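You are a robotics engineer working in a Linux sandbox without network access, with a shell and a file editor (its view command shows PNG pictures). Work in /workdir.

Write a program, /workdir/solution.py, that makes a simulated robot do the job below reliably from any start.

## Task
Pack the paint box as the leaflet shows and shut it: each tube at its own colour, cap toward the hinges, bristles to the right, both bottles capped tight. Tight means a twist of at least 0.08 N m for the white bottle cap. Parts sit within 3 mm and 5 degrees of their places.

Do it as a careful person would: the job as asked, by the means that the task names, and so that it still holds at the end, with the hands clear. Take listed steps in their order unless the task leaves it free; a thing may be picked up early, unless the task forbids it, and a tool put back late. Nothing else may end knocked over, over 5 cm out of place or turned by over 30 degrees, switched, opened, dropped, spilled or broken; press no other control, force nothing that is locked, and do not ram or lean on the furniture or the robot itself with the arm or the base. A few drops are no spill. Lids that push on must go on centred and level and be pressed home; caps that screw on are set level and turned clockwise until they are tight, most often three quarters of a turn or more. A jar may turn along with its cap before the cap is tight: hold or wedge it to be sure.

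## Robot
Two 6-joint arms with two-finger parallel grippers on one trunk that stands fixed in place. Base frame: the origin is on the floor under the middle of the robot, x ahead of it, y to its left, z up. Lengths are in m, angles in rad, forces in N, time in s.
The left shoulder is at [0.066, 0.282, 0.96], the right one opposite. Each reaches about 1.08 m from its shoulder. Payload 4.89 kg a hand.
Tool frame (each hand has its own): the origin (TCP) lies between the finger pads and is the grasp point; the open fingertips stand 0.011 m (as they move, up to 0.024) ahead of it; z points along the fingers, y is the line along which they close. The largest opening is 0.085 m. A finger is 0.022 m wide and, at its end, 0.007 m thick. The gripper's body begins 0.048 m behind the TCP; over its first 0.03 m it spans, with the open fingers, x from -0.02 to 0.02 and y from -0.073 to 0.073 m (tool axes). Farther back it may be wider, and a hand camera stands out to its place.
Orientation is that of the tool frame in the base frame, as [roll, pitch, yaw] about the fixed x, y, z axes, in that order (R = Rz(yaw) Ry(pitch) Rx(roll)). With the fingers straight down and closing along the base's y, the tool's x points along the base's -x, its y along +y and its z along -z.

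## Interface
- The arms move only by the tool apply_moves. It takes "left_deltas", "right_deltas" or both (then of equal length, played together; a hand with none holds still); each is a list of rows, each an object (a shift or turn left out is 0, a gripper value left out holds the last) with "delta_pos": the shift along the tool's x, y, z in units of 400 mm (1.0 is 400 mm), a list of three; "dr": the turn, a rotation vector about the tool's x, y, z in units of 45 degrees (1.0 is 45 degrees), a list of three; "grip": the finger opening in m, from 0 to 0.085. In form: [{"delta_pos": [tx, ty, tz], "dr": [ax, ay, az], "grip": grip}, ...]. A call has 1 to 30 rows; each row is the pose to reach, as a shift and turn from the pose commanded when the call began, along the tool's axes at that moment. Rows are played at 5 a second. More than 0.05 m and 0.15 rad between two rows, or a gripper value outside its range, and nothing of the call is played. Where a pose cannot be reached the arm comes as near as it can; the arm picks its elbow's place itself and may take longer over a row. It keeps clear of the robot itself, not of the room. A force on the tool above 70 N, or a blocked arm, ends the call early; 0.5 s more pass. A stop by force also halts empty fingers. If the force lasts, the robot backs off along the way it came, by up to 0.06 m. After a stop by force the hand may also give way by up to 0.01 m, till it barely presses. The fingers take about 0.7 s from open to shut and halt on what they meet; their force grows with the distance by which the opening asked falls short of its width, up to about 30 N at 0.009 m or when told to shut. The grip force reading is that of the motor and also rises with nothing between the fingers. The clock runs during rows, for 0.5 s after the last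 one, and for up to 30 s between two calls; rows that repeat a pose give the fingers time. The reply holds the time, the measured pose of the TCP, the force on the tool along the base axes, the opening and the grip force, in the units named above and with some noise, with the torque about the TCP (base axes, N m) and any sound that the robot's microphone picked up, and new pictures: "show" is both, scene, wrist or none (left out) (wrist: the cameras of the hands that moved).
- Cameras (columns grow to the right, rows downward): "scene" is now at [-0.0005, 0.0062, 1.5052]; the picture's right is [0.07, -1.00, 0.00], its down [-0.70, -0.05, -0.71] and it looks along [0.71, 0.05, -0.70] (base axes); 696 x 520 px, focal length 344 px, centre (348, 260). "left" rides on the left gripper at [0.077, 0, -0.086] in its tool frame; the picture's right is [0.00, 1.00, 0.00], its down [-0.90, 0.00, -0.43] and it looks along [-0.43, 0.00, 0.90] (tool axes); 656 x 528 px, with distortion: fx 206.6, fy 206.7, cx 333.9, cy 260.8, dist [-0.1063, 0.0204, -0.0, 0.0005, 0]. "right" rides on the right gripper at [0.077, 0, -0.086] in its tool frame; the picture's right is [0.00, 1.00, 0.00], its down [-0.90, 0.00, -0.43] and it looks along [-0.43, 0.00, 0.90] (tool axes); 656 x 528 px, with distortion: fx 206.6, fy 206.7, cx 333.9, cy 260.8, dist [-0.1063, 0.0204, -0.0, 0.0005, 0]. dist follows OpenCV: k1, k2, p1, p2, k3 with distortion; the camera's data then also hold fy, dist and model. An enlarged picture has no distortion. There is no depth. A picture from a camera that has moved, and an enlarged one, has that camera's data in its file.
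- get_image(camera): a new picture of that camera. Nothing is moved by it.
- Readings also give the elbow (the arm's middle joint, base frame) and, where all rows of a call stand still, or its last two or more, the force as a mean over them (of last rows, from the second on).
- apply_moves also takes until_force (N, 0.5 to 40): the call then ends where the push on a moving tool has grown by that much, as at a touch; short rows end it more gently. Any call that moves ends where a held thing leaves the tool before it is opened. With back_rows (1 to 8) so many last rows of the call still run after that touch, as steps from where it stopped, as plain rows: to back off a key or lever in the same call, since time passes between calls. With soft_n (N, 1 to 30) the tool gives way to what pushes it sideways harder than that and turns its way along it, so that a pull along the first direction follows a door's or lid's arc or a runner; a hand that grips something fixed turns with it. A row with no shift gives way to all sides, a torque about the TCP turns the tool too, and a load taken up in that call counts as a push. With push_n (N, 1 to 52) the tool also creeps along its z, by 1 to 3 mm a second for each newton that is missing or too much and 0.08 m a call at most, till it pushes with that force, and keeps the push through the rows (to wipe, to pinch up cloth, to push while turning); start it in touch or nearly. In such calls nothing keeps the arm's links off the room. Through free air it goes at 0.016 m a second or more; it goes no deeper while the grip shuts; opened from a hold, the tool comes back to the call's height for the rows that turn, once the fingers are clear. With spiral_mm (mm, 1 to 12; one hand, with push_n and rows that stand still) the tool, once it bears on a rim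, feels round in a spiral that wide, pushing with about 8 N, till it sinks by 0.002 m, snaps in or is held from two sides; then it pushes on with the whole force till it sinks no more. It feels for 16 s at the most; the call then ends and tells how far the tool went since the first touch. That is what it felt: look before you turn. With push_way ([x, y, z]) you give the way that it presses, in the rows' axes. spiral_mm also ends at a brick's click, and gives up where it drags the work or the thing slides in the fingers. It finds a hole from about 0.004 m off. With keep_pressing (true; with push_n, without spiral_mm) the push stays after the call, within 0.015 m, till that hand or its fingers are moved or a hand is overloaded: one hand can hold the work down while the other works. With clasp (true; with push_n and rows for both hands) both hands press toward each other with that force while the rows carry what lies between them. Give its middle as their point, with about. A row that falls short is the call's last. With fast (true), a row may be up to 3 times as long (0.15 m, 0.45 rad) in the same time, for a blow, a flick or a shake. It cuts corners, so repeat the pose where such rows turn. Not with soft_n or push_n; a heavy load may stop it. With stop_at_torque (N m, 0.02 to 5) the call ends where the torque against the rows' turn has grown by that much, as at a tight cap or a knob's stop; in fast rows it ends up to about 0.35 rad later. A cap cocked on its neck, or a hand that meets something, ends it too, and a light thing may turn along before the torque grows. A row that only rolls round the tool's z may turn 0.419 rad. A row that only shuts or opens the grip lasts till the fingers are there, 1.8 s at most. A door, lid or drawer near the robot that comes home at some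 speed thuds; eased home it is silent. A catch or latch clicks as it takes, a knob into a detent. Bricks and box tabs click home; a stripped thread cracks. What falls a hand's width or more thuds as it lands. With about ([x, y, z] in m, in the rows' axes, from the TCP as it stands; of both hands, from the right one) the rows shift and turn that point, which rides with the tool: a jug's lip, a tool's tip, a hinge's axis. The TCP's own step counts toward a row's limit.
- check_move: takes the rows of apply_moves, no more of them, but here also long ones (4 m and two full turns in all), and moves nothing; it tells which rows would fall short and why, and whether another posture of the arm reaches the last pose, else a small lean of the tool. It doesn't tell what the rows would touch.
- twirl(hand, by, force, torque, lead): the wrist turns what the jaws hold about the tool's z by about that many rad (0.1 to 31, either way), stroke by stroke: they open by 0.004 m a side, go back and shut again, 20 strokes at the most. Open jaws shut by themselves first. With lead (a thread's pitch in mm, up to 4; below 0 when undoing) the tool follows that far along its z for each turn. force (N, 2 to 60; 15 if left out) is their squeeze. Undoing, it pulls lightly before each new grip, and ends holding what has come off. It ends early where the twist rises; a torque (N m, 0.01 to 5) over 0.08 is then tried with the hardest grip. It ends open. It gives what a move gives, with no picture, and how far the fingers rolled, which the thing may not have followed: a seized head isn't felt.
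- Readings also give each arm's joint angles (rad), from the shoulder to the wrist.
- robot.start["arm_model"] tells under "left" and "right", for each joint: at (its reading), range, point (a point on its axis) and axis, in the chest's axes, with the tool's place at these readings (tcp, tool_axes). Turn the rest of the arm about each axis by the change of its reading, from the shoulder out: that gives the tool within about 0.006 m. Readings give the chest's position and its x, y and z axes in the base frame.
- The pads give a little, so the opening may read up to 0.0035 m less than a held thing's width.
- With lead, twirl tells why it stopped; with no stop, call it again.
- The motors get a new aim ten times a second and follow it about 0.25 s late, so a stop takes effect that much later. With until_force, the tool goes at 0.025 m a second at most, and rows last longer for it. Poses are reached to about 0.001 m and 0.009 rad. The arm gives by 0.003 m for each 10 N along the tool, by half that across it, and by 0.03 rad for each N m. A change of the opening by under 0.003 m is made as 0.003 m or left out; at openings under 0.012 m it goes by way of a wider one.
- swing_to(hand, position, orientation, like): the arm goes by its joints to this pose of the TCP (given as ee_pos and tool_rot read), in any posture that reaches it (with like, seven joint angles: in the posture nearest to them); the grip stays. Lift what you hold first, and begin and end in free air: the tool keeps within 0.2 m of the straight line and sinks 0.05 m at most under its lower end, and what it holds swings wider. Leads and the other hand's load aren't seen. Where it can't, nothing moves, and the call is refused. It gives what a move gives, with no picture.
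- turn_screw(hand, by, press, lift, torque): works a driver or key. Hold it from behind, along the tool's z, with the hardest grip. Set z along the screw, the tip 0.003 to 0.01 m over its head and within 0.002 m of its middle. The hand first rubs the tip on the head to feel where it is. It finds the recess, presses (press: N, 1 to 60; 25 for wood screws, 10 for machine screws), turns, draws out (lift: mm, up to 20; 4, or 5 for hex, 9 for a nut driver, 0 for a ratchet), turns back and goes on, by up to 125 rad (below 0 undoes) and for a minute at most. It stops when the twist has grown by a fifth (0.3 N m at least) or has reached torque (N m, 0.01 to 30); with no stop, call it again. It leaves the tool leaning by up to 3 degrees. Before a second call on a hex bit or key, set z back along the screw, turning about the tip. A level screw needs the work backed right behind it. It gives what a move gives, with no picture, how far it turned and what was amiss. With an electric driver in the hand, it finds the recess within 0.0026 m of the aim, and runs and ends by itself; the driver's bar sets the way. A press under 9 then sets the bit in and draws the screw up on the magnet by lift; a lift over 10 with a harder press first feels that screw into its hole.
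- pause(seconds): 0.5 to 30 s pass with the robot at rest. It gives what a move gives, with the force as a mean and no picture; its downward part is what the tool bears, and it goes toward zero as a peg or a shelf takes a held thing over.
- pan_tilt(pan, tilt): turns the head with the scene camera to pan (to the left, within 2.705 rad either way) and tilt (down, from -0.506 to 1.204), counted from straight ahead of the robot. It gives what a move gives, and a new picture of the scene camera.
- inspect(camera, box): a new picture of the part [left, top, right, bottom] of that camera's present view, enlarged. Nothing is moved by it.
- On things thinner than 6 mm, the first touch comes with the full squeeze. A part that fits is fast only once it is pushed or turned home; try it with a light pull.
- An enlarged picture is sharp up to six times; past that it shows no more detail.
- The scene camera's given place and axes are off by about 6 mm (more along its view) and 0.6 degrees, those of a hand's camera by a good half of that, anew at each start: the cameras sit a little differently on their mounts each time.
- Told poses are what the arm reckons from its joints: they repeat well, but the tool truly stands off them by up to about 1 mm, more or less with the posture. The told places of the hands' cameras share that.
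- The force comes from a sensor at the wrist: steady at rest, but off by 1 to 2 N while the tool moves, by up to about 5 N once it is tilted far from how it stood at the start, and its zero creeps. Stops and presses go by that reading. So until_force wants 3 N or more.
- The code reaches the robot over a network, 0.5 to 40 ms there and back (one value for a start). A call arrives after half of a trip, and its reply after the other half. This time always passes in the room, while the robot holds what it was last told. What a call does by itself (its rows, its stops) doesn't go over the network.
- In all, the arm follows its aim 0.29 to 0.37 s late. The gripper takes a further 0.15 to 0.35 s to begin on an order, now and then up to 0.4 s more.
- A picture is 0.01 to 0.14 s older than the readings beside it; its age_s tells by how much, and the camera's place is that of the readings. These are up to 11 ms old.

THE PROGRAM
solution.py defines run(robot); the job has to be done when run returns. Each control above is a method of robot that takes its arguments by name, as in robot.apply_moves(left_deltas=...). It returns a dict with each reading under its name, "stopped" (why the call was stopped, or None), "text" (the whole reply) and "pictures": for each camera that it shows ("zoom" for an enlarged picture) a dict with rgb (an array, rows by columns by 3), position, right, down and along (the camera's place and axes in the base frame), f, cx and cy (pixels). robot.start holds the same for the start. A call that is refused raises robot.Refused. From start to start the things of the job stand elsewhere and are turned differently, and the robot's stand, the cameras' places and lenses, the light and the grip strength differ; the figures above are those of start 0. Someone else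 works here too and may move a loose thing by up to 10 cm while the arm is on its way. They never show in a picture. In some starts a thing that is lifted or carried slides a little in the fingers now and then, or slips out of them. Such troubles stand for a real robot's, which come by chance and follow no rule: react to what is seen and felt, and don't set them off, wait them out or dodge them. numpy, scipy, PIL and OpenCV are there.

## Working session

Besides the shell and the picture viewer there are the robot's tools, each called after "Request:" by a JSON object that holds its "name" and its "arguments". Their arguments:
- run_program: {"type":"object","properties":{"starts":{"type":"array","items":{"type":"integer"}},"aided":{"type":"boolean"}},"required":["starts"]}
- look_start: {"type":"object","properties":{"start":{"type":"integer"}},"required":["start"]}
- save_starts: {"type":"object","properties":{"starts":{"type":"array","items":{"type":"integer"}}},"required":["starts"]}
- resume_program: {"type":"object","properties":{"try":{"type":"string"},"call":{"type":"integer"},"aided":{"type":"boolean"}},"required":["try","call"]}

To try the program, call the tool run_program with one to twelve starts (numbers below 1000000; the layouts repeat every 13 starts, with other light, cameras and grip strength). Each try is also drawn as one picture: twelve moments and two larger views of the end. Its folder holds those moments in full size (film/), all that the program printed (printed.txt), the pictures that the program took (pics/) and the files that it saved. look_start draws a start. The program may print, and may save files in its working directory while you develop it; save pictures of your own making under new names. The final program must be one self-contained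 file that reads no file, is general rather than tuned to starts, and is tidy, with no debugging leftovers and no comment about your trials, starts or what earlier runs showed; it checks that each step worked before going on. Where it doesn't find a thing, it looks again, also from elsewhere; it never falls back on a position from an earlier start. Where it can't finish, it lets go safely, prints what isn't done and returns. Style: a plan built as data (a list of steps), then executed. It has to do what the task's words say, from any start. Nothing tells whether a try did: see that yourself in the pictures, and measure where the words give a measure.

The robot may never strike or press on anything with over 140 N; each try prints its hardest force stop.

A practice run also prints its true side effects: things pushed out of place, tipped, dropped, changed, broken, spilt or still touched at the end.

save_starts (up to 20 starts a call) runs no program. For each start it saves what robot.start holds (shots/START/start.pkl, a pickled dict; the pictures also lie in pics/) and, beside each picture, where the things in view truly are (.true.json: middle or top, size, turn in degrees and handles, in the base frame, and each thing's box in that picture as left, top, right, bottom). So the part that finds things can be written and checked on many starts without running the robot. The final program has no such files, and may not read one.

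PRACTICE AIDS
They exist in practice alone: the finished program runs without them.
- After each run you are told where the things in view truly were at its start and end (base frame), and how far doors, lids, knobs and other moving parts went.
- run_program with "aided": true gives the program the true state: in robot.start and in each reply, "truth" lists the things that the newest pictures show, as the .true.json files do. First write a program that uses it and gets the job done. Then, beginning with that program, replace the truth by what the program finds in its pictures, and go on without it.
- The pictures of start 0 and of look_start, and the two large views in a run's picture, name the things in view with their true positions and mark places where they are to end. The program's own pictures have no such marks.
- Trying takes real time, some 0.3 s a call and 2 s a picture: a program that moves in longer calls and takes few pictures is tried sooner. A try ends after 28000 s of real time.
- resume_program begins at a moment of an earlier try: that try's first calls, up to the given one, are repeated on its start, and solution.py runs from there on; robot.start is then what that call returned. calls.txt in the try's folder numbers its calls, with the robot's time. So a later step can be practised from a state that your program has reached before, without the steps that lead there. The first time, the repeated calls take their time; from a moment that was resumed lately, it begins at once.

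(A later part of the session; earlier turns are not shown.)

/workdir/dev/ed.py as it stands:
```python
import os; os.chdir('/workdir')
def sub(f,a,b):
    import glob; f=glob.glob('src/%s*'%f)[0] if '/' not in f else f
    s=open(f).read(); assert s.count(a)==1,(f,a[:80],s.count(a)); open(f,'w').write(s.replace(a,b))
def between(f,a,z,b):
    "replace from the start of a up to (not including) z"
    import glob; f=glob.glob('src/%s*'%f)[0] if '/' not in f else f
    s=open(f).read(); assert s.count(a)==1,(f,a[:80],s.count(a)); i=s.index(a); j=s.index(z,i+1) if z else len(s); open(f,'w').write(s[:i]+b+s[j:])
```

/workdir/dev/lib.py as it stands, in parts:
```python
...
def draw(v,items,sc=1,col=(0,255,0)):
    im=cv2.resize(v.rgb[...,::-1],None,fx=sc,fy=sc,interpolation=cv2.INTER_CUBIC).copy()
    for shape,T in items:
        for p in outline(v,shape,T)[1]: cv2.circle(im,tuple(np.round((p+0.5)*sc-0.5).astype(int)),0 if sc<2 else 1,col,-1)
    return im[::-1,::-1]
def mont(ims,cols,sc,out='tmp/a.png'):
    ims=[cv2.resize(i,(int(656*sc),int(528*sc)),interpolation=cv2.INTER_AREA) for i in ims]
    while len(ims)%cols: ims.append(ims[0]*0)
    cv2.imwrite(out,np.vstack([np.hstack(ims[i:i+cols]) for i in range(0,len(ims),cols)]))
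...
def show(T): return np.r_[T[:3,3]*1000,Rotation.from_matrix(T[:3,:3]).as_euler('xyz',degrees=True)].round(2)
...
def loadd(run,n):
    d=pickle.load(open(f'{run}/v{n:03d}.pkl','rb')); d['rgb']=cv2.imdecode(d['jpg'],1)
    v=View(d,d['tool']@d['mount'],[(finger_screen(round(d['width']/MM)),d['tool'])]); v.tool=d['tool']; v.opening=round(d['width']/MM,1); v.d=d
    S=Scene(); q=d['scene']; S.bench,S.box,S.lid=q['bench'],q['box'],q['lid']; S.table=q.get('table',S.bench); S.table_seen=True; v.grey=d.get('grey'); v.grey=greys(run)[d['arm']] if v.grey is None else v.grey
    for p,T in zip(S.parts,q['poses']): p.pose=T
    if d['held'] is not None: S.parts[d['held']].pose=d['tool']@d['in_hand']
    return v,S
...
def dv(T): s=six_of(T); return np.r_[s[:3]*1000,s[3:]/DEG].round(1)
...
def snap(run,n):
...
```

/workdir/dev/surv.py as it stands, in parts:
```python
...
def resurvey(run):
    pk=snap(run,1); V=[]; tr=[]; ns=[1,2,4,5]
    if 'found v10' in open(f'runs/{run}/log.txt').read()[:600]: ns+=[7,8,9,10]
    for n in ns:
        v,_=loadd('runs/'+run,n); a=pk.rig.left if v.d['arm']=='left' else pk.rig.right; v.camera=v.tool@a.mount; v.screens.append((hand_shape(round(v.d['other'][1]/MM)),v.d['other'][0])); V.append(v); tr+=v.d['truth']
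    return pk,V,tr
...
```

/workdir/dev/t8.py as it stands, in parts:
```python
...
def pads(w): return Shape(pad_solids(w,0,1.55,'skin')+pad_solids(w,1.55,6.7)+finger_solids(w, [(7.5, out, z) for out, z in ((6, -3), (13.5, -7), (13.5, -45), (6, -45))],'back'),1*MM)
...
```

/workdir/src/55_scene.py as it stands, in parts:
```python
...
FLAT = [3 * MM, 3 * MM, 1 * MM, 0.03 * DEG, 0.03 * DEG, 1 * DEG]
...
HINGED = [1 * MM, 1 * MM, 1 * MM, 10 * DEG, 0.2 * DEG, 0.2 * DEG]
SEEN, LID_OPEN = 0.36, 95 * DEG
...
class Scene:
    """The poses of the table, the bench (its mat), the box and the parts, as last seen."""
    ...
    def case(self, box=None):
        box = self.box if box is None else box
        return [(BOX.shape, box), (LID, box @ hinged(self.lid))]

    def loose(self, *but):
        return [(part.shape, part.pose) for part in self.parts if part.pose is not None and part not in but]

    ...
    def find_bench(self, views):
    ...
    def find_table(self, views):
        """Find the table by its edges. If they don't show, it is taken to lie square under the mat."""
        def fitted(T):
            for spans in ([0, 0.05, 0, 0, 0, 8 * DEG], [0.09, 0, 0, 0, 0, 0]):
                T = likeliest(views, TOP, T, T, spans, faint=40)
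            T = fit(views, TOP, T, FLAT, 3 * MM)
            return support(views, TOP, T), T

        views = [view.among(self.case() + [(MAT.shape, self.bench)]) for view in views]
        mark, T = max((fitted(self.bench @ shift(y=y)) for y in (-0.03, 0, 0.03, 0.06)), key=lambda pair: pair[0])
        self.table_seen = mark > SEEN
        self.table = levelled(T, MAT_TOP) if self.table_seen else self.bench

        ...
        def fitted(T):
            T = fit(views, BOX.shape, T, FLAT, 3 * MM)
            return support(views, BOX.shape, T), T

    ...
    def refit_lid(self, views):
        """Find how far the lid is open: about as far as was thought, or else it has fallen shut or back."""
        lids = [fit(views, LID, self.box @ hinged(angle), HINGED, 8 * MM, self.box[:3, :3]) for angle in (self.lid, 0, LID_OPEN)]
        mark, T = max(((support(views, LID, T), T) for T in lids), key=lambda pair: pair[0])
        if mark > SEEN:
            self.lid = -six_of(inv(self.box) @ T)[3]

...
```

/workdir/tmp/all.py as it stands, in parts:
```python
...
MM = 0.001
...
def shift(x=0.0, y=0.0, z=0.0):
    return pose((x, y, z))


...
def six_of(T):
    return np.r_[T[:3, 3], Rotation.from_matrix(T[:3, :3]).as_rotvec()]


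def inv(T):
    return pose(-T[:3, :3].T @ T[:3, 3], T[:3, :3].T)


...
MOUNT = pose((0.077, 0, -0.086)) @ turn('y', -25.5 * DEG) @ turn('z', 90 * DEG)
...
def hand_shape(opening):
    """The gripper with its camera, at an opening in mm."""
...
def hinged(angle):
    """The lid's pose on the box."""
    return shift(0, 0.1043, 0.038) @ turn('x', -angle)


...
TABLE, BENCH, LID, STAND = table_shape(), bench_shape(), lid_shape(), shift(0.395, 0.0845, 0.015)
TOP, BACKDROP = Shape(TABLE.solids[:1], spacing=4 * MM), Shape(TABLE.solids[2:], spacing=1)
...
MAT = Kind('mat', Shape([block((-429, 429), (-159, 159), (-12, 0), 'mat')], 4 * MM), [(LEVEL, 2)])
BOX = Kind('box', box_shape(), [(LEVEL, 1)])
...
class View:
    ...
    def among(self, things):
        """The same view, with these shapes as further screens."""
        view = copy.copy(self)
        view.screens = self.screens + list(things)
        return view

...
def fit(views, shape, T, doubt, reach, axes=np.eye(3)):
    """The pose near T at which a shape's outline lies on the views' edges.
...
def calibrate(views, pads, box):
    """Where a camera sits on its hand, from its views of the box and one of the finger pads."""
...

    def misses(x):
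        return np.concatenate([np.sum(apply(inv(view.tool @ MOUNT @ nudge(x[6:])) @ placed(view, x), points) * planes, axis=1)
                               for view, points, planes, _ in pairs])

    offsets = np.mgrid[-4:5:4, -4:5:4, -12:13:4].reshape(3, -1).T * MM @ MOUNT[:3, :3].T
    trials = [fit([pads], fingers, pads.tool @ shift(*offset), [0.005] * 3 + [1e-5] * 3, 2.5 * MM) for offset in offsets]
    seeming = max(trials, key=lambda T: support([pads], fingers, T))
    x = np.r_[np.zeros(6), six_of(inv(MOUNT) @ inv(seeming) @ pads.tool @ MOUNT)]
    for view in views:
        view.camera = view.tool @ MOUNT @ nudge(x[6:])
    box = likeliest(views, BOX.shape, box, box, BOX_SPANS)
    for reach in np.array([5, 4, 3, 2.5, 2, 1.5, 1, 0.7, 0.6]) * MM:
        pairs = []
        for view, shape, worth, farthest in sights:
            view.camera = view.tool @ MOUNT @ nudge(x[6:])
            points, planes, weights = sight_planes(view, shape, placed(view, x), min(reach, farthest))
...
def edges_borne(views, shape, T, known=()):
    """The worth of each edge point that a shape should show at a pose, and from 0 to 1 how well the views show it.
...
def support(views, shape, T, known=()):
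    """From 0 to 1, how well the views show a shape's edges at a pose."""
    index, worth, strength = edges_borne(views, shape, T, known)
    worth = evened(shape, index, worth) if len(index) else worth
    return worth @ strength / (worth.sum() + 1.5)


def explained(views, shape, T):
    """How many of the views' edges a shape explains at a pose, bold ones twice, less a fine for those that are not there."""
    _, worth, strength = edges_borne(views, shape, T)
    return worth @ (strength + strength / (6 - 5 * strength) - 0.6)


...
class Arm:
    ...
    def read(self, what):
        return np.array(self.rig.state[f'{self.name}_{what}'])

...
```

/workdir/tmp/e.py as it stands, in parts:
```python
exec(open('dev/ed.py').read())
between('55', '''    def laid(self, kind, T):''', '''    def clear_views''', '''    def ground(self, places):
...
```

```bash
cd /workdir && cat > dev/t70.py <<'E'
exec(open('dev/lib.py').read())
run='runs/'+sys.argv[1]; pk=snap(sys.argv[1],1); ims=[]
for n in (1,2,4,5):
    v,_=loadd(run,n); a=pk.rig.left if v.d['arm']=='left' else pk.rig.right; v.camera=v.tool@a.mount
    ims.append(draw(v,[(TOP,pk.scene.table)],2))
mont(ims,2,1.2)
E
python dev/t70.py 037_start60
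```

```text
(no output)
```

View /workdir/tmp/a.png

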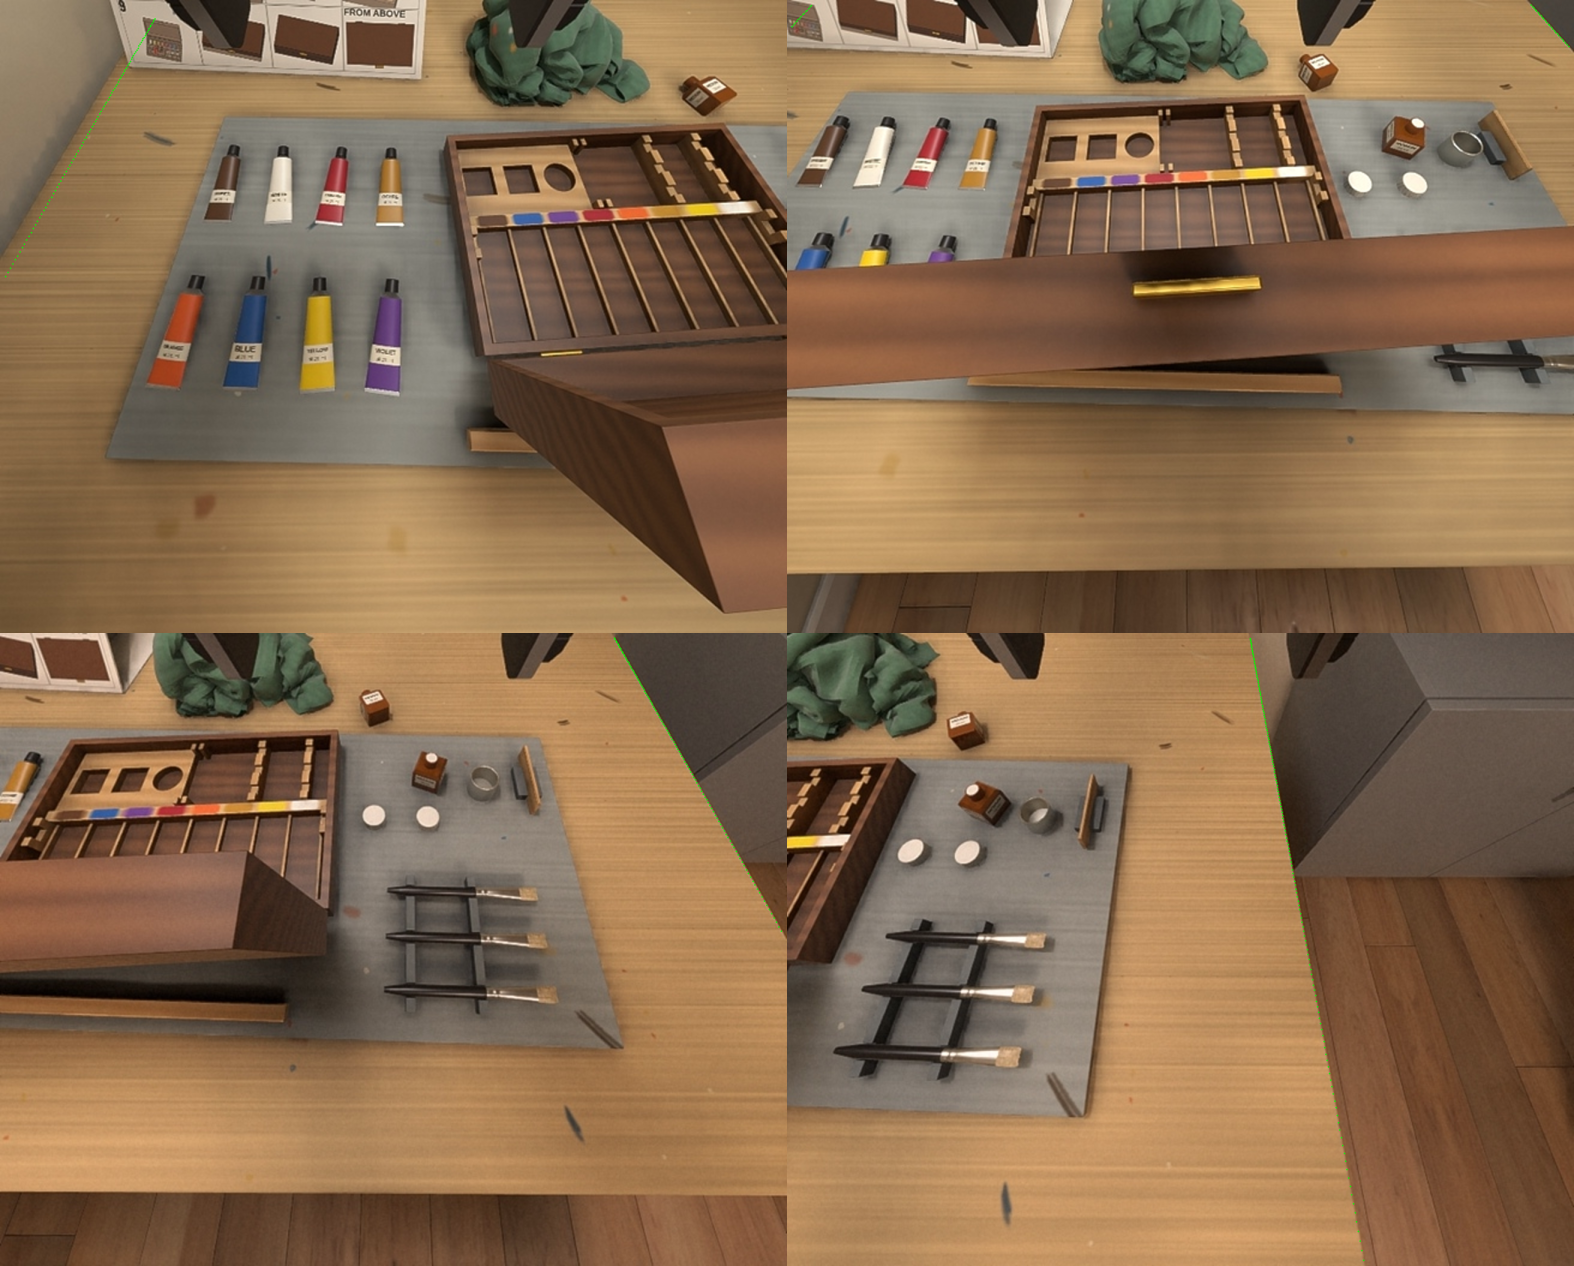

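```bash
cd /workdir && cat > tmp/e1.py <<'E'
exec(open('dev/ed.py').read())
sub('55', '''            T = fit(views, TOP, T, FLAT, 3 * MM)
            return support(views, TOP, T), T

        views = [view.among(self.case() + [(MAT.shape, self.bench)]) for view in views]
        mark, T = max((fitted(self.bench @ shift(y=y)) for y in (-0.03, 0, 0.03, 0.06)), key=lambda pair: pair[0])
        self.table_seen = mark > SEEN
''', '''            return fit(views, TOP, T, FLAT, 3 * MM)

        views = [view.among(self.case() + [(MAT.shape, self.bench)]) for view in views]
        T = max((fitted(self.bench @ shift(y=y)) for y in (-0.03, 0, 0.03, 0.06)), key=lambda T: explained(views, TOP, T))
        index, _, strength = edges_borne(views, TOP, T)
        self.table_seen = strength[TOP.points[index, 1] < TOP.low[0, 1] + MM].sum() > 30
''')
sub('55', '''Find the table by its edges. If they don't show, it is taken to lie square under the mat.''', '''Find the table by its edges. If the front one doesn't show, the table is taken to lie square under the mat.''')
sub('30', '''six_of(inv(MOUNT) @ inv(seeming) @ pads.tool @ MOUNT)]''', '''six_of(inv(MOUNT) @ inv(seeming) @ pads.camera)]''')
E
python tmp/e1.py
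cat > dev/t71.py <<'E'
# re-run the second survey's calibration offline
exec(open('dev/lib.py').read())
import re
for run in sys.argv[1:]:
    log=open(f'runs/{run}/log.txt').read()
    last=[int(m) for m in re.findall(r'lid v(\d+)',log)]
    pk1,pk2=snap(run,1),snap(run,2)
    for name,n0,box in [('first',6,pk1.scene.box),('second',last[1] if run[-2:]!='64' else 28,pk2.scene.box)]:
        allv=[]; mounts=[]
        for k,a in enumerate(pk1.rig.arms):
            vs=[loadd('runs/'+run,n0-5+3*k+i)[0] for i in range(3)]
            for v in vs[:2]: v.screens.append((hand_shape(round(v.d['other'][1]/MM)),v.d['other'][0]))
            vs[2].screens=[]
            m=calibrate(vs[:2],vs[2],box); allv+=vs[:2]
            print(run,name,a.name,dv(inv(MOUNT)@m),'was',dv(inv(MOUNT)@(pk1 if name=='first' else pk2).rig.arms[k].mount), 'sup %.2f'%support(vs[:2],BOX.shape,fit(vs[:2],BOX.shape,box,FLAT,3*MM)),flush=True)
        S=Scene(); S.box=box; S.find_bench(allv); S.find_table(allv); index,_,strength=edges_borne(allv,TOP,S.table)
        print('   table',S.table_seen,show(S.table)[[0,1,5]],show(S.bench)[[0,1,5]],strength[TOP.points[index,1]<-.26].sum())
E
python dev/t71.py 037_start60 037_start76 037_start51 037_start64 037_start50
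```

```text
037_start60 first left [-3.  -1.1  6.6  0.2 -0.4  0.2] was [-2.9 -1.2  6.6  0.1 -0.4  0.2] sup 0.66
037_start60 first right [-3.9 -3.8 -1.1 -0.1 -0.1  0.1] was [-4.1 -3.8 -1.1 -0.1  0.   0.1] sup 0.61
   table True [841.68 101.32 -90.17] [825.36 113.64 -91.46] 143.5654798174548
037_start60 second left [-2.7 -1.3  6.6  0.  -0.5  0.2] was [ 0.7  1.7  1.1  0.4 -0.3  0.3] sup 0.70
037_start60 second right [-3.8 -3.8 -1.2 -0.2 -0.1  0.1] was [-1.2 -1.2  1.8 -0.3 -0.1  0.1] sup 0.46
   table True [842.55 101.7  -90.28] [827.38 115.86 -91.25] 100.64455389063082
037_start76 first left [ 3.1 -2.8 -2.3 -0.   0.  -0.3] was [ 3.1 -2.9 -2.3 -0.1 -0.  -0.3] sup 0.59
037_start76 first right [ 2.5 -0.7 -5.5 -0.1 -0.  -0. ] was [ 2.4 -0.8 -5.5 -0.2  0.  -0. ] sup 0.62
   table True [840.4    1.66 -90.05] [827.76  24.84 -90.98] 215.5061477561025
037_start76 second left [ 3.2 -3.  -2.4 -0.2 -0.  -0.3] was [ 1.5 -1.8  1.2 -0.3 -0.2 -0.3] sup 0.72
037_start76 second right [ 2.1 -1.1 -5.3 -0.3  0.1 -0.2] was [-0.   0.1 -1.7 -0.4  0.3 -0.1] sup 0.75
   table True [841.65   1.81 -90.05] [829.25  25.73 -90.82] 158.44033842167232
037_start51 first left [ 1.3 -0.1 -0.8 -0.1 -0.1 -0.1] was [ 1.3 -0.1 -0.8 -0.1 -0.1 -0.1] sup 0.65
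037_start51 first right [-0.4 -1.9 -7.5  0.4  0.  -0.4] was [-0.3 -1.8 -7.6  0.4  0.  -0.4] sup 0.57
   table True [841.38   1.4  -90.04] [825.35  14.37 -89.93] 134.68158887425798
037_start51 second left [ 1.4  0.1 -1.   0.1 -0.1 -0. ] was [ 1.5  0.1 -1.   0.  -0.2 -0.1] sup 0.73
037_start51 second right [-0.2 -1.9 -7.4  0.3 -0.  -0.3] was [-0.7  0.3 -0.9 -0.2  0.1 -0.3] sup 0.68
   table True [840.68   1.84 -90.02] [825.27  16.78 -89.63] 183.49836778912052
037_start64 first left [ 5.3  0.2 -1.4  0.  -0.  -0.1] was [ 5.4  0.2 -1.4  0.  -0.  -0.1] sup 0.55
037_start64 first right [ 1.9  2.2 -3.  -0.5  0.3 -0. ] was [ 1.8  2.2 -3.  -0.5  0.3 -0. ] sup 0.61
   table True [839.34   1.01 -89.81] [823.65  15.05 -89.91] 57.79636107004514
037_start64 second left [ 5.1  0.1 -1.3 -0.1  0.1 -0.2] was [ 5.1  0.2 -1.4  0.   0.  -0.3] sup 0.66
037_start64 second right [ 2.1  2.3 -2.9 -0.5  0.2  0. ] was [ 2.1  2.4 -2.9 -0.5  0.2  0.1] sup 0.75
   table True [839.88   1.48 -90.06] [824.59  16.98 -89.67] 122.14047417792125
037_start50 first left [-0.  -2.9  1.9 -0.4  0.2  0.4] was [-0.1 -2.8  1.9 -0.3  0.2  0.4] sup 0.63
037_start50 first right [ 1.1  0.3  2.1 -0.2 -0.  -0.2] was [ 1.2  0.4  2.1 -0.1 -0.1 -0.2] sup 0.58
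   table True [840.35   0.76 -90.09] [828.45  24.05 -91.11] 57.324467638362016
037_start50 second left [ 0.2 -2.8  1.6 -0.3  0.1  0.4] was [ 0.2 -2.8  1.6 -0.3  0.1  0.4] sup 0.73
037_start50 second right [ 1.4  0.2  2.1 -0.2 -0.1 -0.1] was [ 1.5  0.2  2.1 -0.2 -0.2 -0.1] sup 0.67
   table True [841.06   2.51 -89.98] [828.67  25.86 -90.86] 195.95255892592922
```

```bash
cd /workdir && cat > tmp/e2.py <<'E'
exec(open('dev/ed.py').read())
sub('55', '''        lids = [fit(views, LID, self.box @ hinged(angle), HINGED, 8 * MM, self.box[:3, :3]) for angle in (self.lid, 0, LID_OPEN)]
        mark, T = max(((support(views, LID, T), T) for T in lids), key=lambda pair: pair[0])
        if mark > SEEN:
''', '''        def evidence(T):
            uncovered = [view.among([(LID, T)] + self.loose()) for view in views]
            return explained(views, LID, T) + explained(uncovered, BOX.shape, self.box)

        lids = [fit(views, LID, self.box @ hinged(angle), HINGED, 8 * MM, self.box[:3, :3]) for angle in (self.lid, 0, LID_OPEN)]
        T = max(lids, key=evidence)
        if support(views, LID, T) > SEEN:
''')
E
python tmp/e2.py; sed -n 6,75p runs/037_start63/log.txt | cut -c1-200
```

```text
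   45/21 == step 1 turn the box to face the robot
   45/21 route keeper bar 1s 
   45/21   drag None
   45/21 TROUBLE there is no way to move the keeper bar [19, 19] [19, 19]
   84/28   box v13 True [ 0.5 -1.9 -0.7 -0.  -0.   0. ]
   84/28   find_near v13 keeper bar [64, 64, 71, 72] [685.   26.7 758.9  -5.3  -0.1  89.2] err [-1.  -0.3 -0.1]
   84/28 route keeper bar 1s l(0.68,0.06) y-91 l-0/-25 o3 c16.0 | l(0.62,-0.27) y-90 l0/-20 o6 c13.6
  105/32   settled v15 keeper bar [64, 64, 61] [ 1.1 -1.  -0.2  5.3  0.1 -0.1]
  105/32     err [ 0.   0.8 -0.1]
  105/32 route keeper bar 1s 
  105/32   drag None
  105/32 TROUBLE there is no way to move the keeper bar [64, 61] [64, 61]
  117/39   box v18 True [-0.9  0.2 -0.  -0.   0.  -0.1]
  117/39   find_near v18 keeper bar [25, 55, 63, 69] [685.5  26.9 758.2  -5.5   0.1  89. ] err [-0.5 -0.1 -0.8]
  117/39 route keeper bar 1s 
  117/39   drag ('left', array([ 678.8,   28.7,  791.6, -148.2,  -25.7, -100.1]), array([ 0.9, 20. ,  0. ]))
  137/43   settled v20 keeper bar [71, 71, 65] [-1.6  0.1  1.2  5.5 -0.1  0. ]
  137/43     err [-0.7 -1.7  0.4]
  141/45    > apply_moves stopped in row 9 (left hand): touch
  141/45   feel 14.9 [-0.2 -0.1 14.9] [0.9 0.  2.5]
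  147/46   press [-0.2  0.3  0. ] [0.4 0.8 3.9] [ 0.1  0.1 -0. ]
  151/51   settled v22 keeper bar [74, 74, 66] [-3.5  0.   0.1  0.   0.   0. ]
  151/51     err [-0.9 -1.2  0.4]
  151/51 route keeper bar 1s 
  151/51   drag None
  151/51 TROUBLE there is no way to move the keeper bar [74, 66] [74, 66]
  168/59   box v25 True [ 0.3  1.1 -0.1  0.   0.   0.1]
  168/59   find_near v25 keeper bar [65, 65, 65, 69] [685.2  43.1 760.3  -5.6  -0.1  89.2] err [-1.8  0.1  1.3]
  168/59 route keeper bar 1s l(0.68,0.08) y-91 l-0/-26 o7 c14.2 | l(0.62,0.39) y-90 l0/-20 o6 c13.6
  192/63   settled v27 keeper bar [66, 66, 63] [ 0.1 -1.6 -0.9  5.6  0.   0. ]
  192/63     err [-0.1  0.2  0.5]
  192/63 route keeper bar 1s 
  192/63   drag None
  192/63 TROUBLE there is no way to move the keeper bar [66, 63] [66, 63]
  204/70   box v30 True [ 0.1 -0.7 -0.6  0.  -0.  -0.2]
  204/70   find_near v30 keeper bar [60, 60, 65, 65] [685.1  43.4 760.6  -4.8  -0.1  89.2] err [-1.9  0.4  1.6]
  204/70 route keeper bar 0s l(0.68,0.08) y-91 l-0/-25 o7 c13.9 | l(0.62,0.39) y-90 l0/-20 o3 c13.5
  225/74   settled v32 keeper bar [66, 66, 63] [-0.  -1.6 -1.3  4.8  0.1 -0. ]
  225/74     err [-0.2  0.4  0.5]
  225/74 route keeper bar 1s 
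  225/74   drag None
  225/74 TROUBLE there is no way to move the keeper bar [66, 63] [66, 63]
  238/81   box v35 True [ 0.1 -0.1  0.2  0.   0.  -0. ]
  238/81   find_near v35 keeper bar [71, 71, 71, 72] [686.   43.1 759.5  -5.2   0.   89.1] err [-1.   0.1  0.5]
  238/81 route keeper bar 0s l(0.68,0.01) y89 l-0/-25 o4 c14.9 | l(0.64,0.39) y-90 l-0/20 o6 c13.6
  254/85   settled v37 keeper bar [69, 69, 63] [-1.2 -0.4 -0.1  5.2  0.   0. ]
  254/85     err [-0.6 -1.1  0.4]
  254/85 route keeper bar 1s 
  254/85   drag None
  254/85 TROUBLE there is no way to move the keeper bar [69, 63] [69, 63]
  269/92   box v40 True [-0.2 -0.8  0.1 -0.  -0.  -0. ]
  269/92   find_near v40 keeper bar [38, 60, 69, 69] [686.5  43.3 758.5  -5.6   0.3  89. ] err [-0.5  0.3 -0.5]
  269/92 route keeper bar 0s l(0.68,0.08) y-91 l-1/-23 o3 c15.9 | l(0.62,0.39) y-90 l0/-17 o6 c13.1
  290/96   settled v42 keeper bar [64, 64, 60] [ 0.3 -0.3  1.1  5.6 -0.3  0.3]
  290/96     err [-0.3  0.6  0.6]
  290/96 route keeper bar 1s 
  290/96   drag None
  290/96 TROUBLE there is no way to move the keeper bar [64, 60] [64, 60]
  301/103   box v45 True [ 0.3  1.8 -0.2 -0.   0.   0.3]
  301/103   find_near v45 keeper bar [40, 40, 62, 67] [685.9  43.4 759.1  -4.8   0.5  88.8] err [-1.1  0.4  0.1]
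  301/103 route keeper bar 0s l(0.68,0.01) y89 l-1/-25 o4 c14.9 | l(0.64,0.39) y-90 l-0/20 o6 c13.6
  318/107   settled v47 keeper bar [70, 70, 62] [-1.5 -1.   0.   4.8 -0.5  0.3]
  318/107     err [-0.2 -1.1  0.2]
  318/107 route keeper bar 1s 
  318/107   drag None
  318/107 TROUBLE there is no way to move the keeper bar [70, 62] [70, 62]
  334/114   box v50 True [-0.2 -2.7 -0.2  0.   0.   0.2]
  334/114   find_near v50 keeper bar [62, 64, 64, 68] [685.2  42.  760.5  -4.8  -1.   89.7] err [-1.8 -1.   1.5]
  334/114 route keeper bar 0s l(0.68,0.07) y-91 l1/-22 o7 c13.2 | l(0.62,0.39) y-90 l0/-17 o3 c13.0
  354/118   settled v52 keeper bar [66, 66, 64] [ 1.7 -1.5 -1.6  4.8  1.  -0.5]
```

```bash
cd /workdir && sed -n 6,74p runs/037_start76/log.txt | cut -c1-220; grep -n "keeper" runs/037_start76/log.txt | tail -n +12 | cut -c1-220
```

```text
   48/21 == step 1 turn the box to face the robot
   48/21 route keeper bar 1s 
   48/21   drag None
   48/21 TROUBLE there is no way to move the keeper bar [22, 32] [20, 32]
   87/28   box v13 True [ 0.3 -0.6  0.3 -0.  -0.   0.2]
   87/28   find_near v13 keeper bar [31, 60, 60, 64] [685.6  27.8 759.4  -5.7  -0.1  89.2] err [-0.4  0.8  0.4]
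   87/28 route keeper bar 0s r(0.68,0.06) y-91 l-0/-26 o4 c15.0 | r(0.64,-0.33) y90 l0/20 o6 c13.6
  113/33   settled v15 keeper bar [72, 72, 71] [-0.5  0.4 -0.4  5.7  0.1 -0.1]
  113/33     err [-0.8  0.3  0. ]
  118/36   feel -0.8 [ 0.8 -0.1 -0.5] [0.  0.5 0.4]
  120/37   jaws 4.0 -> 12.8 30.8 [-0.2  0.3  3.4]
  121/38 route keeper bar 0s r(0.61,-0.33) y90 l0/-0 o6 c0.3
  136/41    > apply_moves stopped in row 25 (right hand): touch
  136/41   feel 3.1 [-0.6  0.   3.1] [-0.4  0.7  0.4]
  137/42   jaws 18.8 -> 19.2 0.0 [-0.6  0.4  0.2]
  143/45   jaws 85.0 -> 85.2 0.1 [0.1 0.5 1.3]
  148/47   box v16 True [-0.6 -0.1  0.2 -0.  -0.   0. ]
  152/49   feel 0.2 [0.  0.6 0.2] [ 0.5  0.1 -0.1]
  154/50   play 0.0604 [ 1.  -2.3 -0.2] [-0.   0.3  0.1] [  1.2  43.1 178.4]
  154/50   jaws 0.0 -> 60.4 40.2 [ 1.  -2.3 -0.2]
  157/51   play 0.0612 [ 4.7  0.1 -0.3] [ 0.  -0.   0.9] [  1.2  43.1 178.4]
  158/52   play 0.0604 [ 3.1  1.9 -0.5] [-0.3  0.1 -0.2] [ -2.  -29.9 177.9]
  159/53   play 0.0609 [-1.6  1.3 -0.2] [ 0.2  0.3 -0.9] [   0.4  -30.1 -175.6]
  161/54   play 0.0615 [-1.8  0.9 -0.4] [ 0.   0.1 -0.9] [  -0.2  -36.6 -172.4]
  162/55   play 0.0624 [-2.4  1.1 -0.6] [-0.  0. -1.] [  -1.2  -33.8 -165.5]
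  164/56   play 0.0627 [-2.4  0.6 -0.9] [ 0.1  0.  -1. ] [  -0.   -34.  -159.7]
  165/57   play 0.0636 [-2.9  1.2 -0.7] [-0.1 -0.  -1. ] [   0.2  -32.2 -153.2]
  167/58   play 0.0644 [-2.  -1.2 -0.9] [ 0.   0.1 -1. ] [   0.8  -34.4 -148.4]
  168/59   play 0.0648 [-2.5 -0.4 -0.4] [-0.1  0.1 -1. ] [   1.2  -32.9 -142. ]
  169/60   play 0.0653 [-2.7 -0.2 -0.2] [-0.   0.2 -1.1] [   0.4  -31.5 -135.2]
  171/61   play 0.0656 [-2.5 -1.3 -0.7] [ 0. -0. -1.] [   1.6  -32.3 -129.9]
  172/62   play 0.0656 [-1.7 -1.8 -0.8] [-0.1  0.3 -0.9] [   0.6  -30.3 -123.4]
  173/63   play 0.066 [-2.6 -1.1 -0.4] [-0.1 -0.  -1.1] [   0.7  -30.9 -117.4]
  175/64   play 0.066 [-1.7 -2.1 -1. ] [ 0.   0.1 -1.1] [   0.7  -31.1 -111.9]
  176/65   play 0.0665 [-1.6 -1.7 -0.7] [-0.1  0.  -0.9] [  -0.2  -29.5 -105.3]
  177/66   play 0.0668 [-1.8 -1.5 -0.2] [-0.2  0.3 -1.1] [   2.1  -31.5 -100.6]
  179/67   play 0.0672 [-2.  -1.4 -0.2] [-0.1  0.3 -1. ] [  1.2 -30.6 -94.3]
  180/68   play 0.0668 [-0.3 -2.4 -0.6] [-0.1  0.1 -0.9] [  1.3 -30.2 -88.3]
  182/69   play 0.0609 [-0.6 -3.3 -0.5] [-0.2  0.4  0. ] [ -0.7 -29.7 -87.4]
  183/70   jaws 68.0 -> 68.0 0.0 [ 0.6 -0.4 -0.4]
  194/77   box v19 True [ 0.  -3.2 -0.9 -0.1 -0.  -0.3]
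  194/77   slid [ -3.9 -29.9  -0.9  -0.1  -0.  -87.7]
  200/79   box v20 True [-0.3 -0.7  0.4  0.1  0.   0.2]
  203/81   feel -0.6 [-0.1  0.1 -0.6] [ 0.6 -0.1 -0.3]
  206/82   play 0.0604 [ 1.9 -0.2 -0.3] [-0.   0.6 -0. ] [ -4.6 -29.5 -87.4]
  206/82   jaws 0.0 -> 60.4 40.8 [ 1.9 -0.2 -0.3]
  207/83   play 0.0604 [-0.1  3.6  0.2] [ 0.  -0.2  0.3] [ -4.6 -29.5 -87.4]
  208/84   play 0.0604 [-2.4 -0.5 -0.2] [ 0.1 -0.6 -0.3] [ -2.9 -30.1 -87.3]
  210/85   play 0.0612 [-1.4 -1.9 -0.2] [-0.   0.2 -1.2] [  4.5 -30.9 -83. ]
  211/86   play 0.0624 [-0.9 -2.7 -0.1] [ 0.   0.1 -1. ] [  7.8 -30.8 -78.8]
  213/87   play 0.0632 [-1.  -2.6 -0.5] [ 0.1  0.  -0.9] [  6.7 -30.4 -73. ]
  214/88   play 0.0636 [ 0.  -3.6 -0.4] [ 0.1  0.1 -1. ] [  3.3 -29.8 -65.6]
  216/89   play 0.0639 [ 0.2 -3.3 -0.5] [ 0.   0.  -1.1] [  2.7 -29.4 -59.5]
  217/90   play 0.0644 [-0.1 -3.5 -0.3] [ 0.2 -0.  -0.9] [  1.4 -29.4 -53.3]
  219/91   play 0.0648 [ 0.1 -3.1  0. ] [ 0.2 -0.  -0.9] [  1.2 -25.7 -47.2]
  220/92   play 0.0648 [-0.1 -3.7  0.2] [ 0.1  0.1 -0.9] [  1.4 -18.4 -41.7]
  222/93   play 0.0648 [-0.3 -4.  -0.2] [ 0.3  0.1 -0.8] [ -0.5  -9.9 -35. ]
  223/94   play 0.0648 [-0.2 -3.6 -0.6] [ 0.1  0.1 -0.8] [  0.1  -3.9 -29.2]
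  225/95   play 0.0648 [ 0.8 -3.1  0.1] [ 0.1  0.1 -0.8] [  0.1   4.4 -23.3]
  226/96   play 0.0648 [ 1.1 -2.8 -0.5] [ 0.   0.1 -0.9] [ -0.3  12.1 -17.5]
  227/97   play 0.0653 [ 2.5 -2.1 -0.4] [ 0.   0.1 -1. ] [  0.1  15.4 -11.9]
  229/98   play 0.0656 [ 2.4 -2.5 -0.5] [ 0.1  0.1 -1. ] [ 1.  17.5 -6.9]
  230/99   play 0.0656 [ 3.6 -1.5 -0.4] [ 0.1  0.1 -1. ] [ 0.6 16.5 -0.6]
  232/100   play 0.0604 [-0.6  0.4 -0.4] [0.2 0.2 0.2] [ 0.  14.8 -0.1]
  233/101   jaws 68.0 -> 68.0 0.1 [ 1.  -0.3 -0.5]
  242/108   box v23 True [-0.3 -3.1 -0.8 -0.  -0.  -0.1]
  242/108   slid [-0.3 11.7 -0.8 -0.  -0.  -0.2]
  254/119   table True [11, 56, 56, 56] [845.4   0.6 -90. ] [833.   22.8 -90.8]
  254/119   box v29 True [ 1.7  2.6 -0.3  0.  -0.   0.4]
253:  602/392 TROUBLE the keeper bar is not where it was [31, 33] [31, 33]
256:  620/401   find_near v98 keeper bar [44, 44, 45, 45] [ 615.2 -308.9  753.    13.9   -3.    90.2] err [ -1.8 -10.9   6. ]
257:  620/401 route keeper bar 0s r(0.62,-0.28) y-88 l-7/14 o12 c0.4 | r(0.85,-0.01) y89 l10/-0 o6 c0.9
258:  636/405   settled v100 keeper bar [60, 46, 60] [  3.5  -1.   -8.9 -13.6   3.4  -1.1]
260:  636/405 route keeper bar 0s r(0.61,-0.34) y90 l10/0 o12 c1.2 | r(0.85,-0.01) y89 l10/-0 o6 c0.9
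261:  646/410   settled v102 keeper bar [38, 55, 55] [ 7.3 -2.9 -1.9  1.5 -0.7 -0.1]
263:  646/410 route keeper bar 1s l(0.62,-0.27) y-91 l0/-5 o12 c13.3 | l(0.85,0.05) y-91 l-0/-7 o6 c12.5
265:  657/416   settled v104 keeper bar [57, 68, 68] [-2.9  1.8  2.  -3.9  0.2 -0.1]
269:  665/421 route keeper bar 0s l(0.86,0.05) y-91 l0/-0 o6 c0.4
272:  669/424 route keeper bar 0s l(0.86,0.06) y-91 l0/0 o6 c0.4
289:  701/446 TROUBLE the keeper bar did not go in [68, 68] [47, 46]
290:  704/448 route keeper bar 0s l(0.86,0.06) y-91 l0/1 o6 c2.4
293:  705/451 route keeper bar 0s l(0.86,0.06) y-91 l-5/1 o6 c2.3
298:  710/457 route keeper bar 0s l(0.86,0.06) y-90 l-5/2 o6 c2.3
313:  740/477 TROUBLE the keeper bar did not go in [68, 68] [56, 50]
318:  762/489   find_near v123 keeper bar [33, 41, 41, 55] [849.4 340.1 766.7 -10.5  -0.2 136.1] err [-3.6  3.1  7.7]
319:  762/489 route keeper bar 0s l(0.82,0.36) y-45 l1/-14 o12 c0.2 | l(0.86,0.06) y-91 l-10/0 o6 c0.9
320:  778/493   settled v125 keeper bar [56, 45, 56] [  2.7   3.1 -10.3  11.7   0.   -0.2]
322:  778/493 route keeper bar 0s l(0.82,0.37) y-44 l-8/-6 o12 c1.5 | l(0.86,0.06) y-91 l-10/0 o6 c1.1
323:  782/497   settled v127 keeper bar [65, 77, 77] [-9.9  0.2  0.6 -2.9  0.5  0.1]
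325:  782/497 route keeper bar 0s l(0.83,0.36) y-44 l-6/-9 o12 c1.4 | l(0.86,0.06) y-91 l-10/0 o6 c1.1
326:  785/501   settled v129 keeper bar [58, 76, 76] [-0.1  0.1 -0.8  3.6 -0.7 -0.1]
330:  795/507 route keeper bar 0s l(0.86,0.06) y-91 l-10/0 o6 c0.5
333:  798/510 route keeper bar 0s l(0.85,0.06) y-92 l-10/1 o6 c0.5
341:  815/524 seated keeper bar True [81] [-1.1  0.1 -3.   0.9 -1.8  0.3] err [-2.4 -1.5 -4.9]
```

```bash
cd /workdir && grep -n "step 11" runs/037_start51/log.txt; awk '/step 11/{f=1} f' runs/037_start51/log.txt | head -60 | cut -c1-260; cat runs/037_start51/printed.txt | tail -8 | cut -c1-300
```

```text
229:  548/364 == step 11 slide the divider in
  548/364 == step 11 slide the divider in
  548/364 route divider 0s r(0.91,-0.38) y0 l0/-0 o12 c0.0 | r(0.78,0.00) y0 l0/-0 o6 c0.0
  553/366   jaws 85.0 -> 85.3 0.0 [ 0.1 -0.4 -1.5]
  558/370   settled v93 divider [35, 67, 67] [-0.4  8.8 -4.9  0.7  0.3  0.2]
  558/370     err [ 6.1 -1.  -4.9]
  558/370 route divider 5s r(0.93,-0.38) y0 l1/-51 o12 c3.2 | r^(0.66,0.02) y17 l37/44 o6 c3.1 | l^(0.61,-0.01) y-17 l37/-44 o12 c3.1 | l^(0.61,-0.01) y-17 l37/-44 o6 c3.1 | r^(0.66,0.01) y17 l37/44 o12 c2.1 | r(0.77,0.00) y0 l0/-50 o6 c1.7
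  567/374   settled v95 divider [60, 43, 58] [ 0.4  0.8  5.4 -0.7 -0.3  0.2]
  567/374     err [ 6.8 -1.4  0.5]
  571/377   feel 0.1 [-0.7  0.1  0.1] [-0.3 -0.3 -1.3]
  573/378   jaws -5.0 -> 4.1 26.5 [-0.4 -0.5 -1.1]
  574/379 route divider 2s r^(0.66,0.02) y18 l36/44 o6 c2.1 | l^(0.61,-0.01) y-17 l37/-44 o12 c3.1 | l^(0.61,-0.01) y-17 l37/-44 o6 c3.1 | r^(0.66,0.01) y17 l37/44 o12 c2.1 | r(0.77,0.00) y0 l0/-50 o6 c1.7
  584/382 TROUBLE the left arm was stopped: fell short [43, 58] [43, 58]
  587/384 route divider 2s r^(0.61,0.01) y-162 l-36/-44 o6 c2.6 | l^(0.66,0.04) y-17 l-37/44 o12 c3.1 | l^(0.66,0.04) y-17 l-37/44 o6 c3.1 | r^(0.61,0.02) y17 l-37/-44 o12 c2.1 | r(0.77,0.00) y-180 l0/-50 o6 c2.1
  593/386   jaws 85.0 -> 84.8 0.1 [-0.2 -0.4 -1.6]
  608/392   settled v97 divider [50, 50, 50] [ 0.2  3.5  0.2  1.4 -0.7 -0.2]
  608/392     err [-1.3 -9.5 -8.6]
  612/395   feel 0.0 [ 0.4 -0.2 -0.2] [-2.4 -1.3  3.1]
  613/396   jaws -5.0 -> 4.1 27.3 [-2.5  0.4  3.2]
  615/397   jaws 10.1 -> 10.0 0.0 [-1.2 -0.5 -2.1]
  624/400   jaws 85.0 -> 85.3 0.1 [-0.1  0.2 -0.4]
  624/400 route divider 1s l^(0.66,0.04) y-17 l-37/43 o6 c2.1 | r^(0.61,0.02) y17 l-37/-44 o12 c2.1 | r(0.77,0.00) y-180 l0/-50 o6 c2.1
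  631/403 TROUBLE the right arm was stopped: fell short [50, 50] [50, 50]
  633/405 route divider 1s l^(0.66,0.04) y-17 l-37/43 o6 c4.1 | r^(0.61,0.02) y17 l-37/-44 o12 c2.1 | r(0.77,0.00) y-180 l0/-50 o6 c2.1
  639/407   jaws 85.0 -> 85.3 0.0 [-0.4  0.1 -0.5]
  645/410 TROUBLE the right arm was stopped: fell short [50, 50] [50, 50]
  648/412 TROUBLE the divider is not in its place [50, 50] [50, 50]
  648/412 TROUBLE the left hand is not empty [50, 50] [50, 50]
the left arm was stopped: fell short
the right arm was stopped: fell short
the right arm was stopped: fell short
Stopped, as the divider is not in its place. Not done: slide the divider in; stand the dipper in its socket; stand a bottle in its socket; stand a bottle in its socket; screw a cap on tight; screw a cap on tight; lay a brush in the racks; lay a brush in the racks; lay a brush in the racks; shut the 
Could not stand back, as the left hand is not empty.
```

```bash
cd /workdir && awk '/step 9/{f=1} f' runs/037_start53/log.txt | head -24 | cut -c1-300; echo; awk '/step 12/{f=1} f' runs/037_start61/log.txt | head -40 | cut -c1-220
```

```text
  256/197 == step 9 lay the umber tube in its slot
  256/197 route umber tube 1s 
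  256/197   drag None
  256/197 TROUBLE there is no way to move the umber tube [85, 86] [77, 86]
  268/204   box v58 False [0. 0. 0. 0. 0. 0.]
  268/204   find_near v58 umber tube [10, 10, 12, 18] [908.9 461.4 746.6   7.9   0.  105.3] err [-0.1  1.4  0.6]
  268/204 route umber tube 3s l(0.88,0.46) y21 l-9/-34 o4 c5.2 | l(0.77,0.28) y-86 l-30/19 o3 c4.6 | l(0.76,0.27) y89 l30/-1 o12 c0.9 | l(0.88,-0.11) y-1 l-1/-30 o3 c1.7
  279/207    > apply_moves the left forearm leant on something, up to 53 N | stopped in row 3 (left hand): the arm was blocked; the commanded pose is now the measured one
  280/208 TROUBLE the left arm was stopped: stopped in row 3 (left hand): the arm was blocked; the commanded pose is now the measured one [5, 18] [11, 28]
  282/209 route umber tube 3s l(0.88,0.46) y21 l-9/-34 o4 c7.2 | l(0.77,0.28) y-86 l-30/19 o3 c4.6 | l(0.76,0.27) y89 l30/-1 o12 c0.9 | l(0.88,-0.11) y-1 l-1/-30 o3 c1.7
  286/212    > apply_moves the left forearm leant on something, up to 33 N | stopped in row 3 (left hand): the arm was blocked (forearm on something outside); the commanded pose is now the measured one
  288/213    > apply_moves the left forearm leant on something, up to 9 N
  288/213 TROUBLE the left arm was stopped: stopped in row 3 (left hand): the arm was blocked (forearm on something outside); the commanded pose is now the measured one [5, 18] [11, 28]
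  289/214 route umber tube 3s l(0.88,0.46) y21 l-9/-34 o4 c9.2 | l(0.77,0.28) y-86 l-30/19 o3 c4.6 | l(0.76,0.27) y89 l30/-1 o12 c0.9 | l(0.88,-0.11) y-1 l-1/-30 o3 c1.7
  294/217    > apply_moves the left forearm leant on something, up to 35 N | stopped in row 3 (left hand): the arm was blocked (forearm on something outside); the commanded pose is now the measured one
  296/218    > apply_moves the left forearm leant on something, up to 7 N
  296/218 TROUBLE the left arm was stopped: stopped in row 3 (left hand): the arm was blocked (forearm on something outside); the commanded pose is now the measured one [5, 18] [11, 28]
  297/219 route umber tube 3s l(0.88,0.46) y21 l-9/-34 o4 c11.2 | l(0.77,0.28) y-86 l-30/19 o3 c4.6 | l(0.76,0.27) y89 l30/-1 o12 c0.9 | l(0.88,-0.11) y-1 l-1/-30 o3 c1.7
  303/222    > apply_moves the left forearm leant on something, up to 21 N | stopped in row 3 (left hand): the arm was blocked (forearm on something outside); the commanded pose is now the measured one
  304/223    > apply_moves the left forearm leant on something, up to 12 N
  304/223 TROUBLE the left arm was stopped: stopped in row 3 (left hand): the arm was blocked (forearm on something outside); the commanded pose is now the measured one [5, 18] [11, 28]
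  305/224 route umber tube 3s l(0.88,0.46) y21 l-9/-34 o4 c13.2 | l(0.77,0.28) y-86 l-30/19 o3 c4.6 | l(0.76,0.27) y89 l30/-1 o12 c0.9 | l(0.88,-0.11) y-1 l-1/-30 o3 c1.7
  310/227    > apply_moves the left forearm leant on something, up to 22 N | stopped in row 3 (left hand): the arm was blocked (forearm on something outside); the commanded pose is now the measured one
  312/228    > apply_moves the left forearm leant on something, up to 11 N

  408/291 == step 12 stand the dipper in its socket
  408/291 route dipper 0s r(0.78,-0.44) y17 l11/-38 o12 c1.1 | r(0.78,-0.04) y-61 l44/24 o6 c1.8
  412/295   settled v84 dipper [23, 21, 20] [   0.     8.6   -5.6 -176.9    0.    -0. ]
  412/295 TROUBLE the dipper is not where it was [21, 20] [21, 20]
  424/302   box v87 False [0. 0. 0. 0. 0. 0.]
  424/302   find_near v87 dipper [30, 33, 33, 40] [ 755.2 -347.   768.8    0.    85.9 -177.8] err [-50.8  92.    8.8]
  424/302 route dipper 3s r(0.75,-0.35) y2 l2/-46 o12 c2.0 | r(0.65,-0.18) y-0 l0/40 o6 c1.7 | l(0.63,-0.18) y-0 l0/-0 o12 c0.0 | l(0.78,-0.03) y59 l-0/-0 o6 c0.1
  459/306   settled v89 dipper [18, 20, 19] [   1.6   -0.    10.9 -178.8    0.1    6.5]
  459/306 TROUBLE the dipper is not where it was [20, 19] [20, 19]
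  466/309   jaws 85.0 -> 85.3 0.1 [-1.1 -0.6 -0.5]
  478/318   box v93 True [ 0.2 -0.8 -0.3  0.   0.   0.2]
  478/318   found v93 ('dipper', [806.0, -439.0, 756.0])
  478/318 route dipper 0s r(0.82,-0.46) y-62 l35/19 o12 c1.2 | r(0.78,-0.04) y89 l50/-1 o6 c1.9
  498/322   settled v95 dipper [32, 37, 34] [-0.   3.1  4.4 -1.5 -0.   0. ]
  498/322 TROUBLE the dipper is not where it was [37, 34] [37, 34]
  507/325   jaws 85.0 -> 85.3 0.1 [-1.1 -0.4 -1.1]
  521/334   box v99 True [-0.3  0.5  0.2 -0.   0.  -0.1]
  521/334   found v99 ('dipper', [760.0, -277.0, 768.0])
  521/334 route dipper 3s 
  521/334   drag ('right', array([ 760.2, -279.8,  808.3,  180. ,    0. ,   88.7]), array([ 2., 90.,  0.]))
  541/338   settled v101 dipper [0, 30, 28] [  -0.    -5.7   -1.8 -179.7   -0.     0. ]
  541/338 TROUBLE the dipper is not where it was [30, 28] [43, 40]
  551/345   box v104 True [-0.5  1.3 -1.3  0.  -0.  -0.2]
  551/345   find_near v104 dipper [32, 33, 34, 39] False 
  596/355   box v108 True [ 1.  -1.9  2.1 -0.  -0.   0.2]
  596/355   found v108 ('dipper', [680.0, -256.0, 768.0])
  596/355 route dipper 3s r(0.69,-0.26) y-1 l1/40 o12 c1.4 | r(0.61,-0.12) y-0 l-0/-50 o6 c2.6 | l(0.63,-0.12) y-0 l0/-0 o12 c0.0 | l(0.78,-0.03) y59 l-0/0 o6 c0.1
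  620/359   settled v110 dipper [51, 45, 51] [  -2.2   -7.     0.8 -179.5   -0.     8.1]
  620/359     err [-125.5  176.2   10.2]
  620/359 route dipper 0s r(0.66,-0.26) y-1 l-1/-45 o12 c1.3 | r(0.78,-0.04) y-61 l35/19 o6 c1.2
  626/363   settled v112 dipper [20, 19, 21] [ -1.5  -0.  -10.3  -0.  174.8   0.9]
  626/363 TROUBLE the dipper is not where it was [19, 21] [26, 29]
  638/370   box v115 True [-1.   1.6 -1.6  0.   0.  -0. ]
  638/370   find_near v115 dipper [29, 32, 34, 35] [ 744.1 -322.3  784.7  -82.7   90.     0. ] err [-61.9 116.7  24.7]
  638/370 route dipper 0s r(0.75,-0.30) y-97 l-40/5 o12 c2.0 | r(0.79,-0.04) y-61 l44/24 o6 c1.8
  675/374   settled v117 dipper [35, 28, 31] [  2.4  -9.2   7.2 172.9  -0.   -0. ]
  675/374 TROUBLE the dipper is not where it was [28, 31] [28, 31]
  686/377   jaws 85.0 -> 85.3 0.1 [-1.  -0.3 -0.6]
  698/386   box v121 True [ 0.5 -1.2  0.4 -0.   0.   0. ]
  698/386   found v121 ('dipper', [665.0, -348.0, 768.0])
```

```bash
cd /workdir && ls runs/037_start53 | grep -v "^v\|^s[0-9]"; ls runs/037_start53/film | head -20; sed -n 203,213p runs/037_start53/calls.txt | cut -c1-400; head -3 runs/037_start53/log.txt
```

```text
calls.txt
film
film.png
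log.txt
pics
printed.txt
solution.py
00_0s.png
01_49s.png
02_66s.png
03_90s.png
04_114s.png
05_138s.png
06_173s.png
07_204s.png
08_253s.png
09_317s.png
10_375s.png
11_467s.png
203 267.9 s apply_moves
204 267.9 s inspect
205 277.2 s apply_moves
206 277.2 s inspect
207 279.2 s apply_moves
208 280.2 s apply_moves
209 281.7 s pause
210 285.3 s apply_moves
211 285.4 s inspect
212 286.5 s apply_moves
213 287.7 s apply_moves
    0/0 == step 0 find the box and the parts
   16/12   table True [53, 68, 68, 68] [840.4   1.  -90. ] [816.5  11.8 -91.4]
   16/12   box v6 True [ 2.3 -1.5 -0.9  0.  -0.  -2.6]
```

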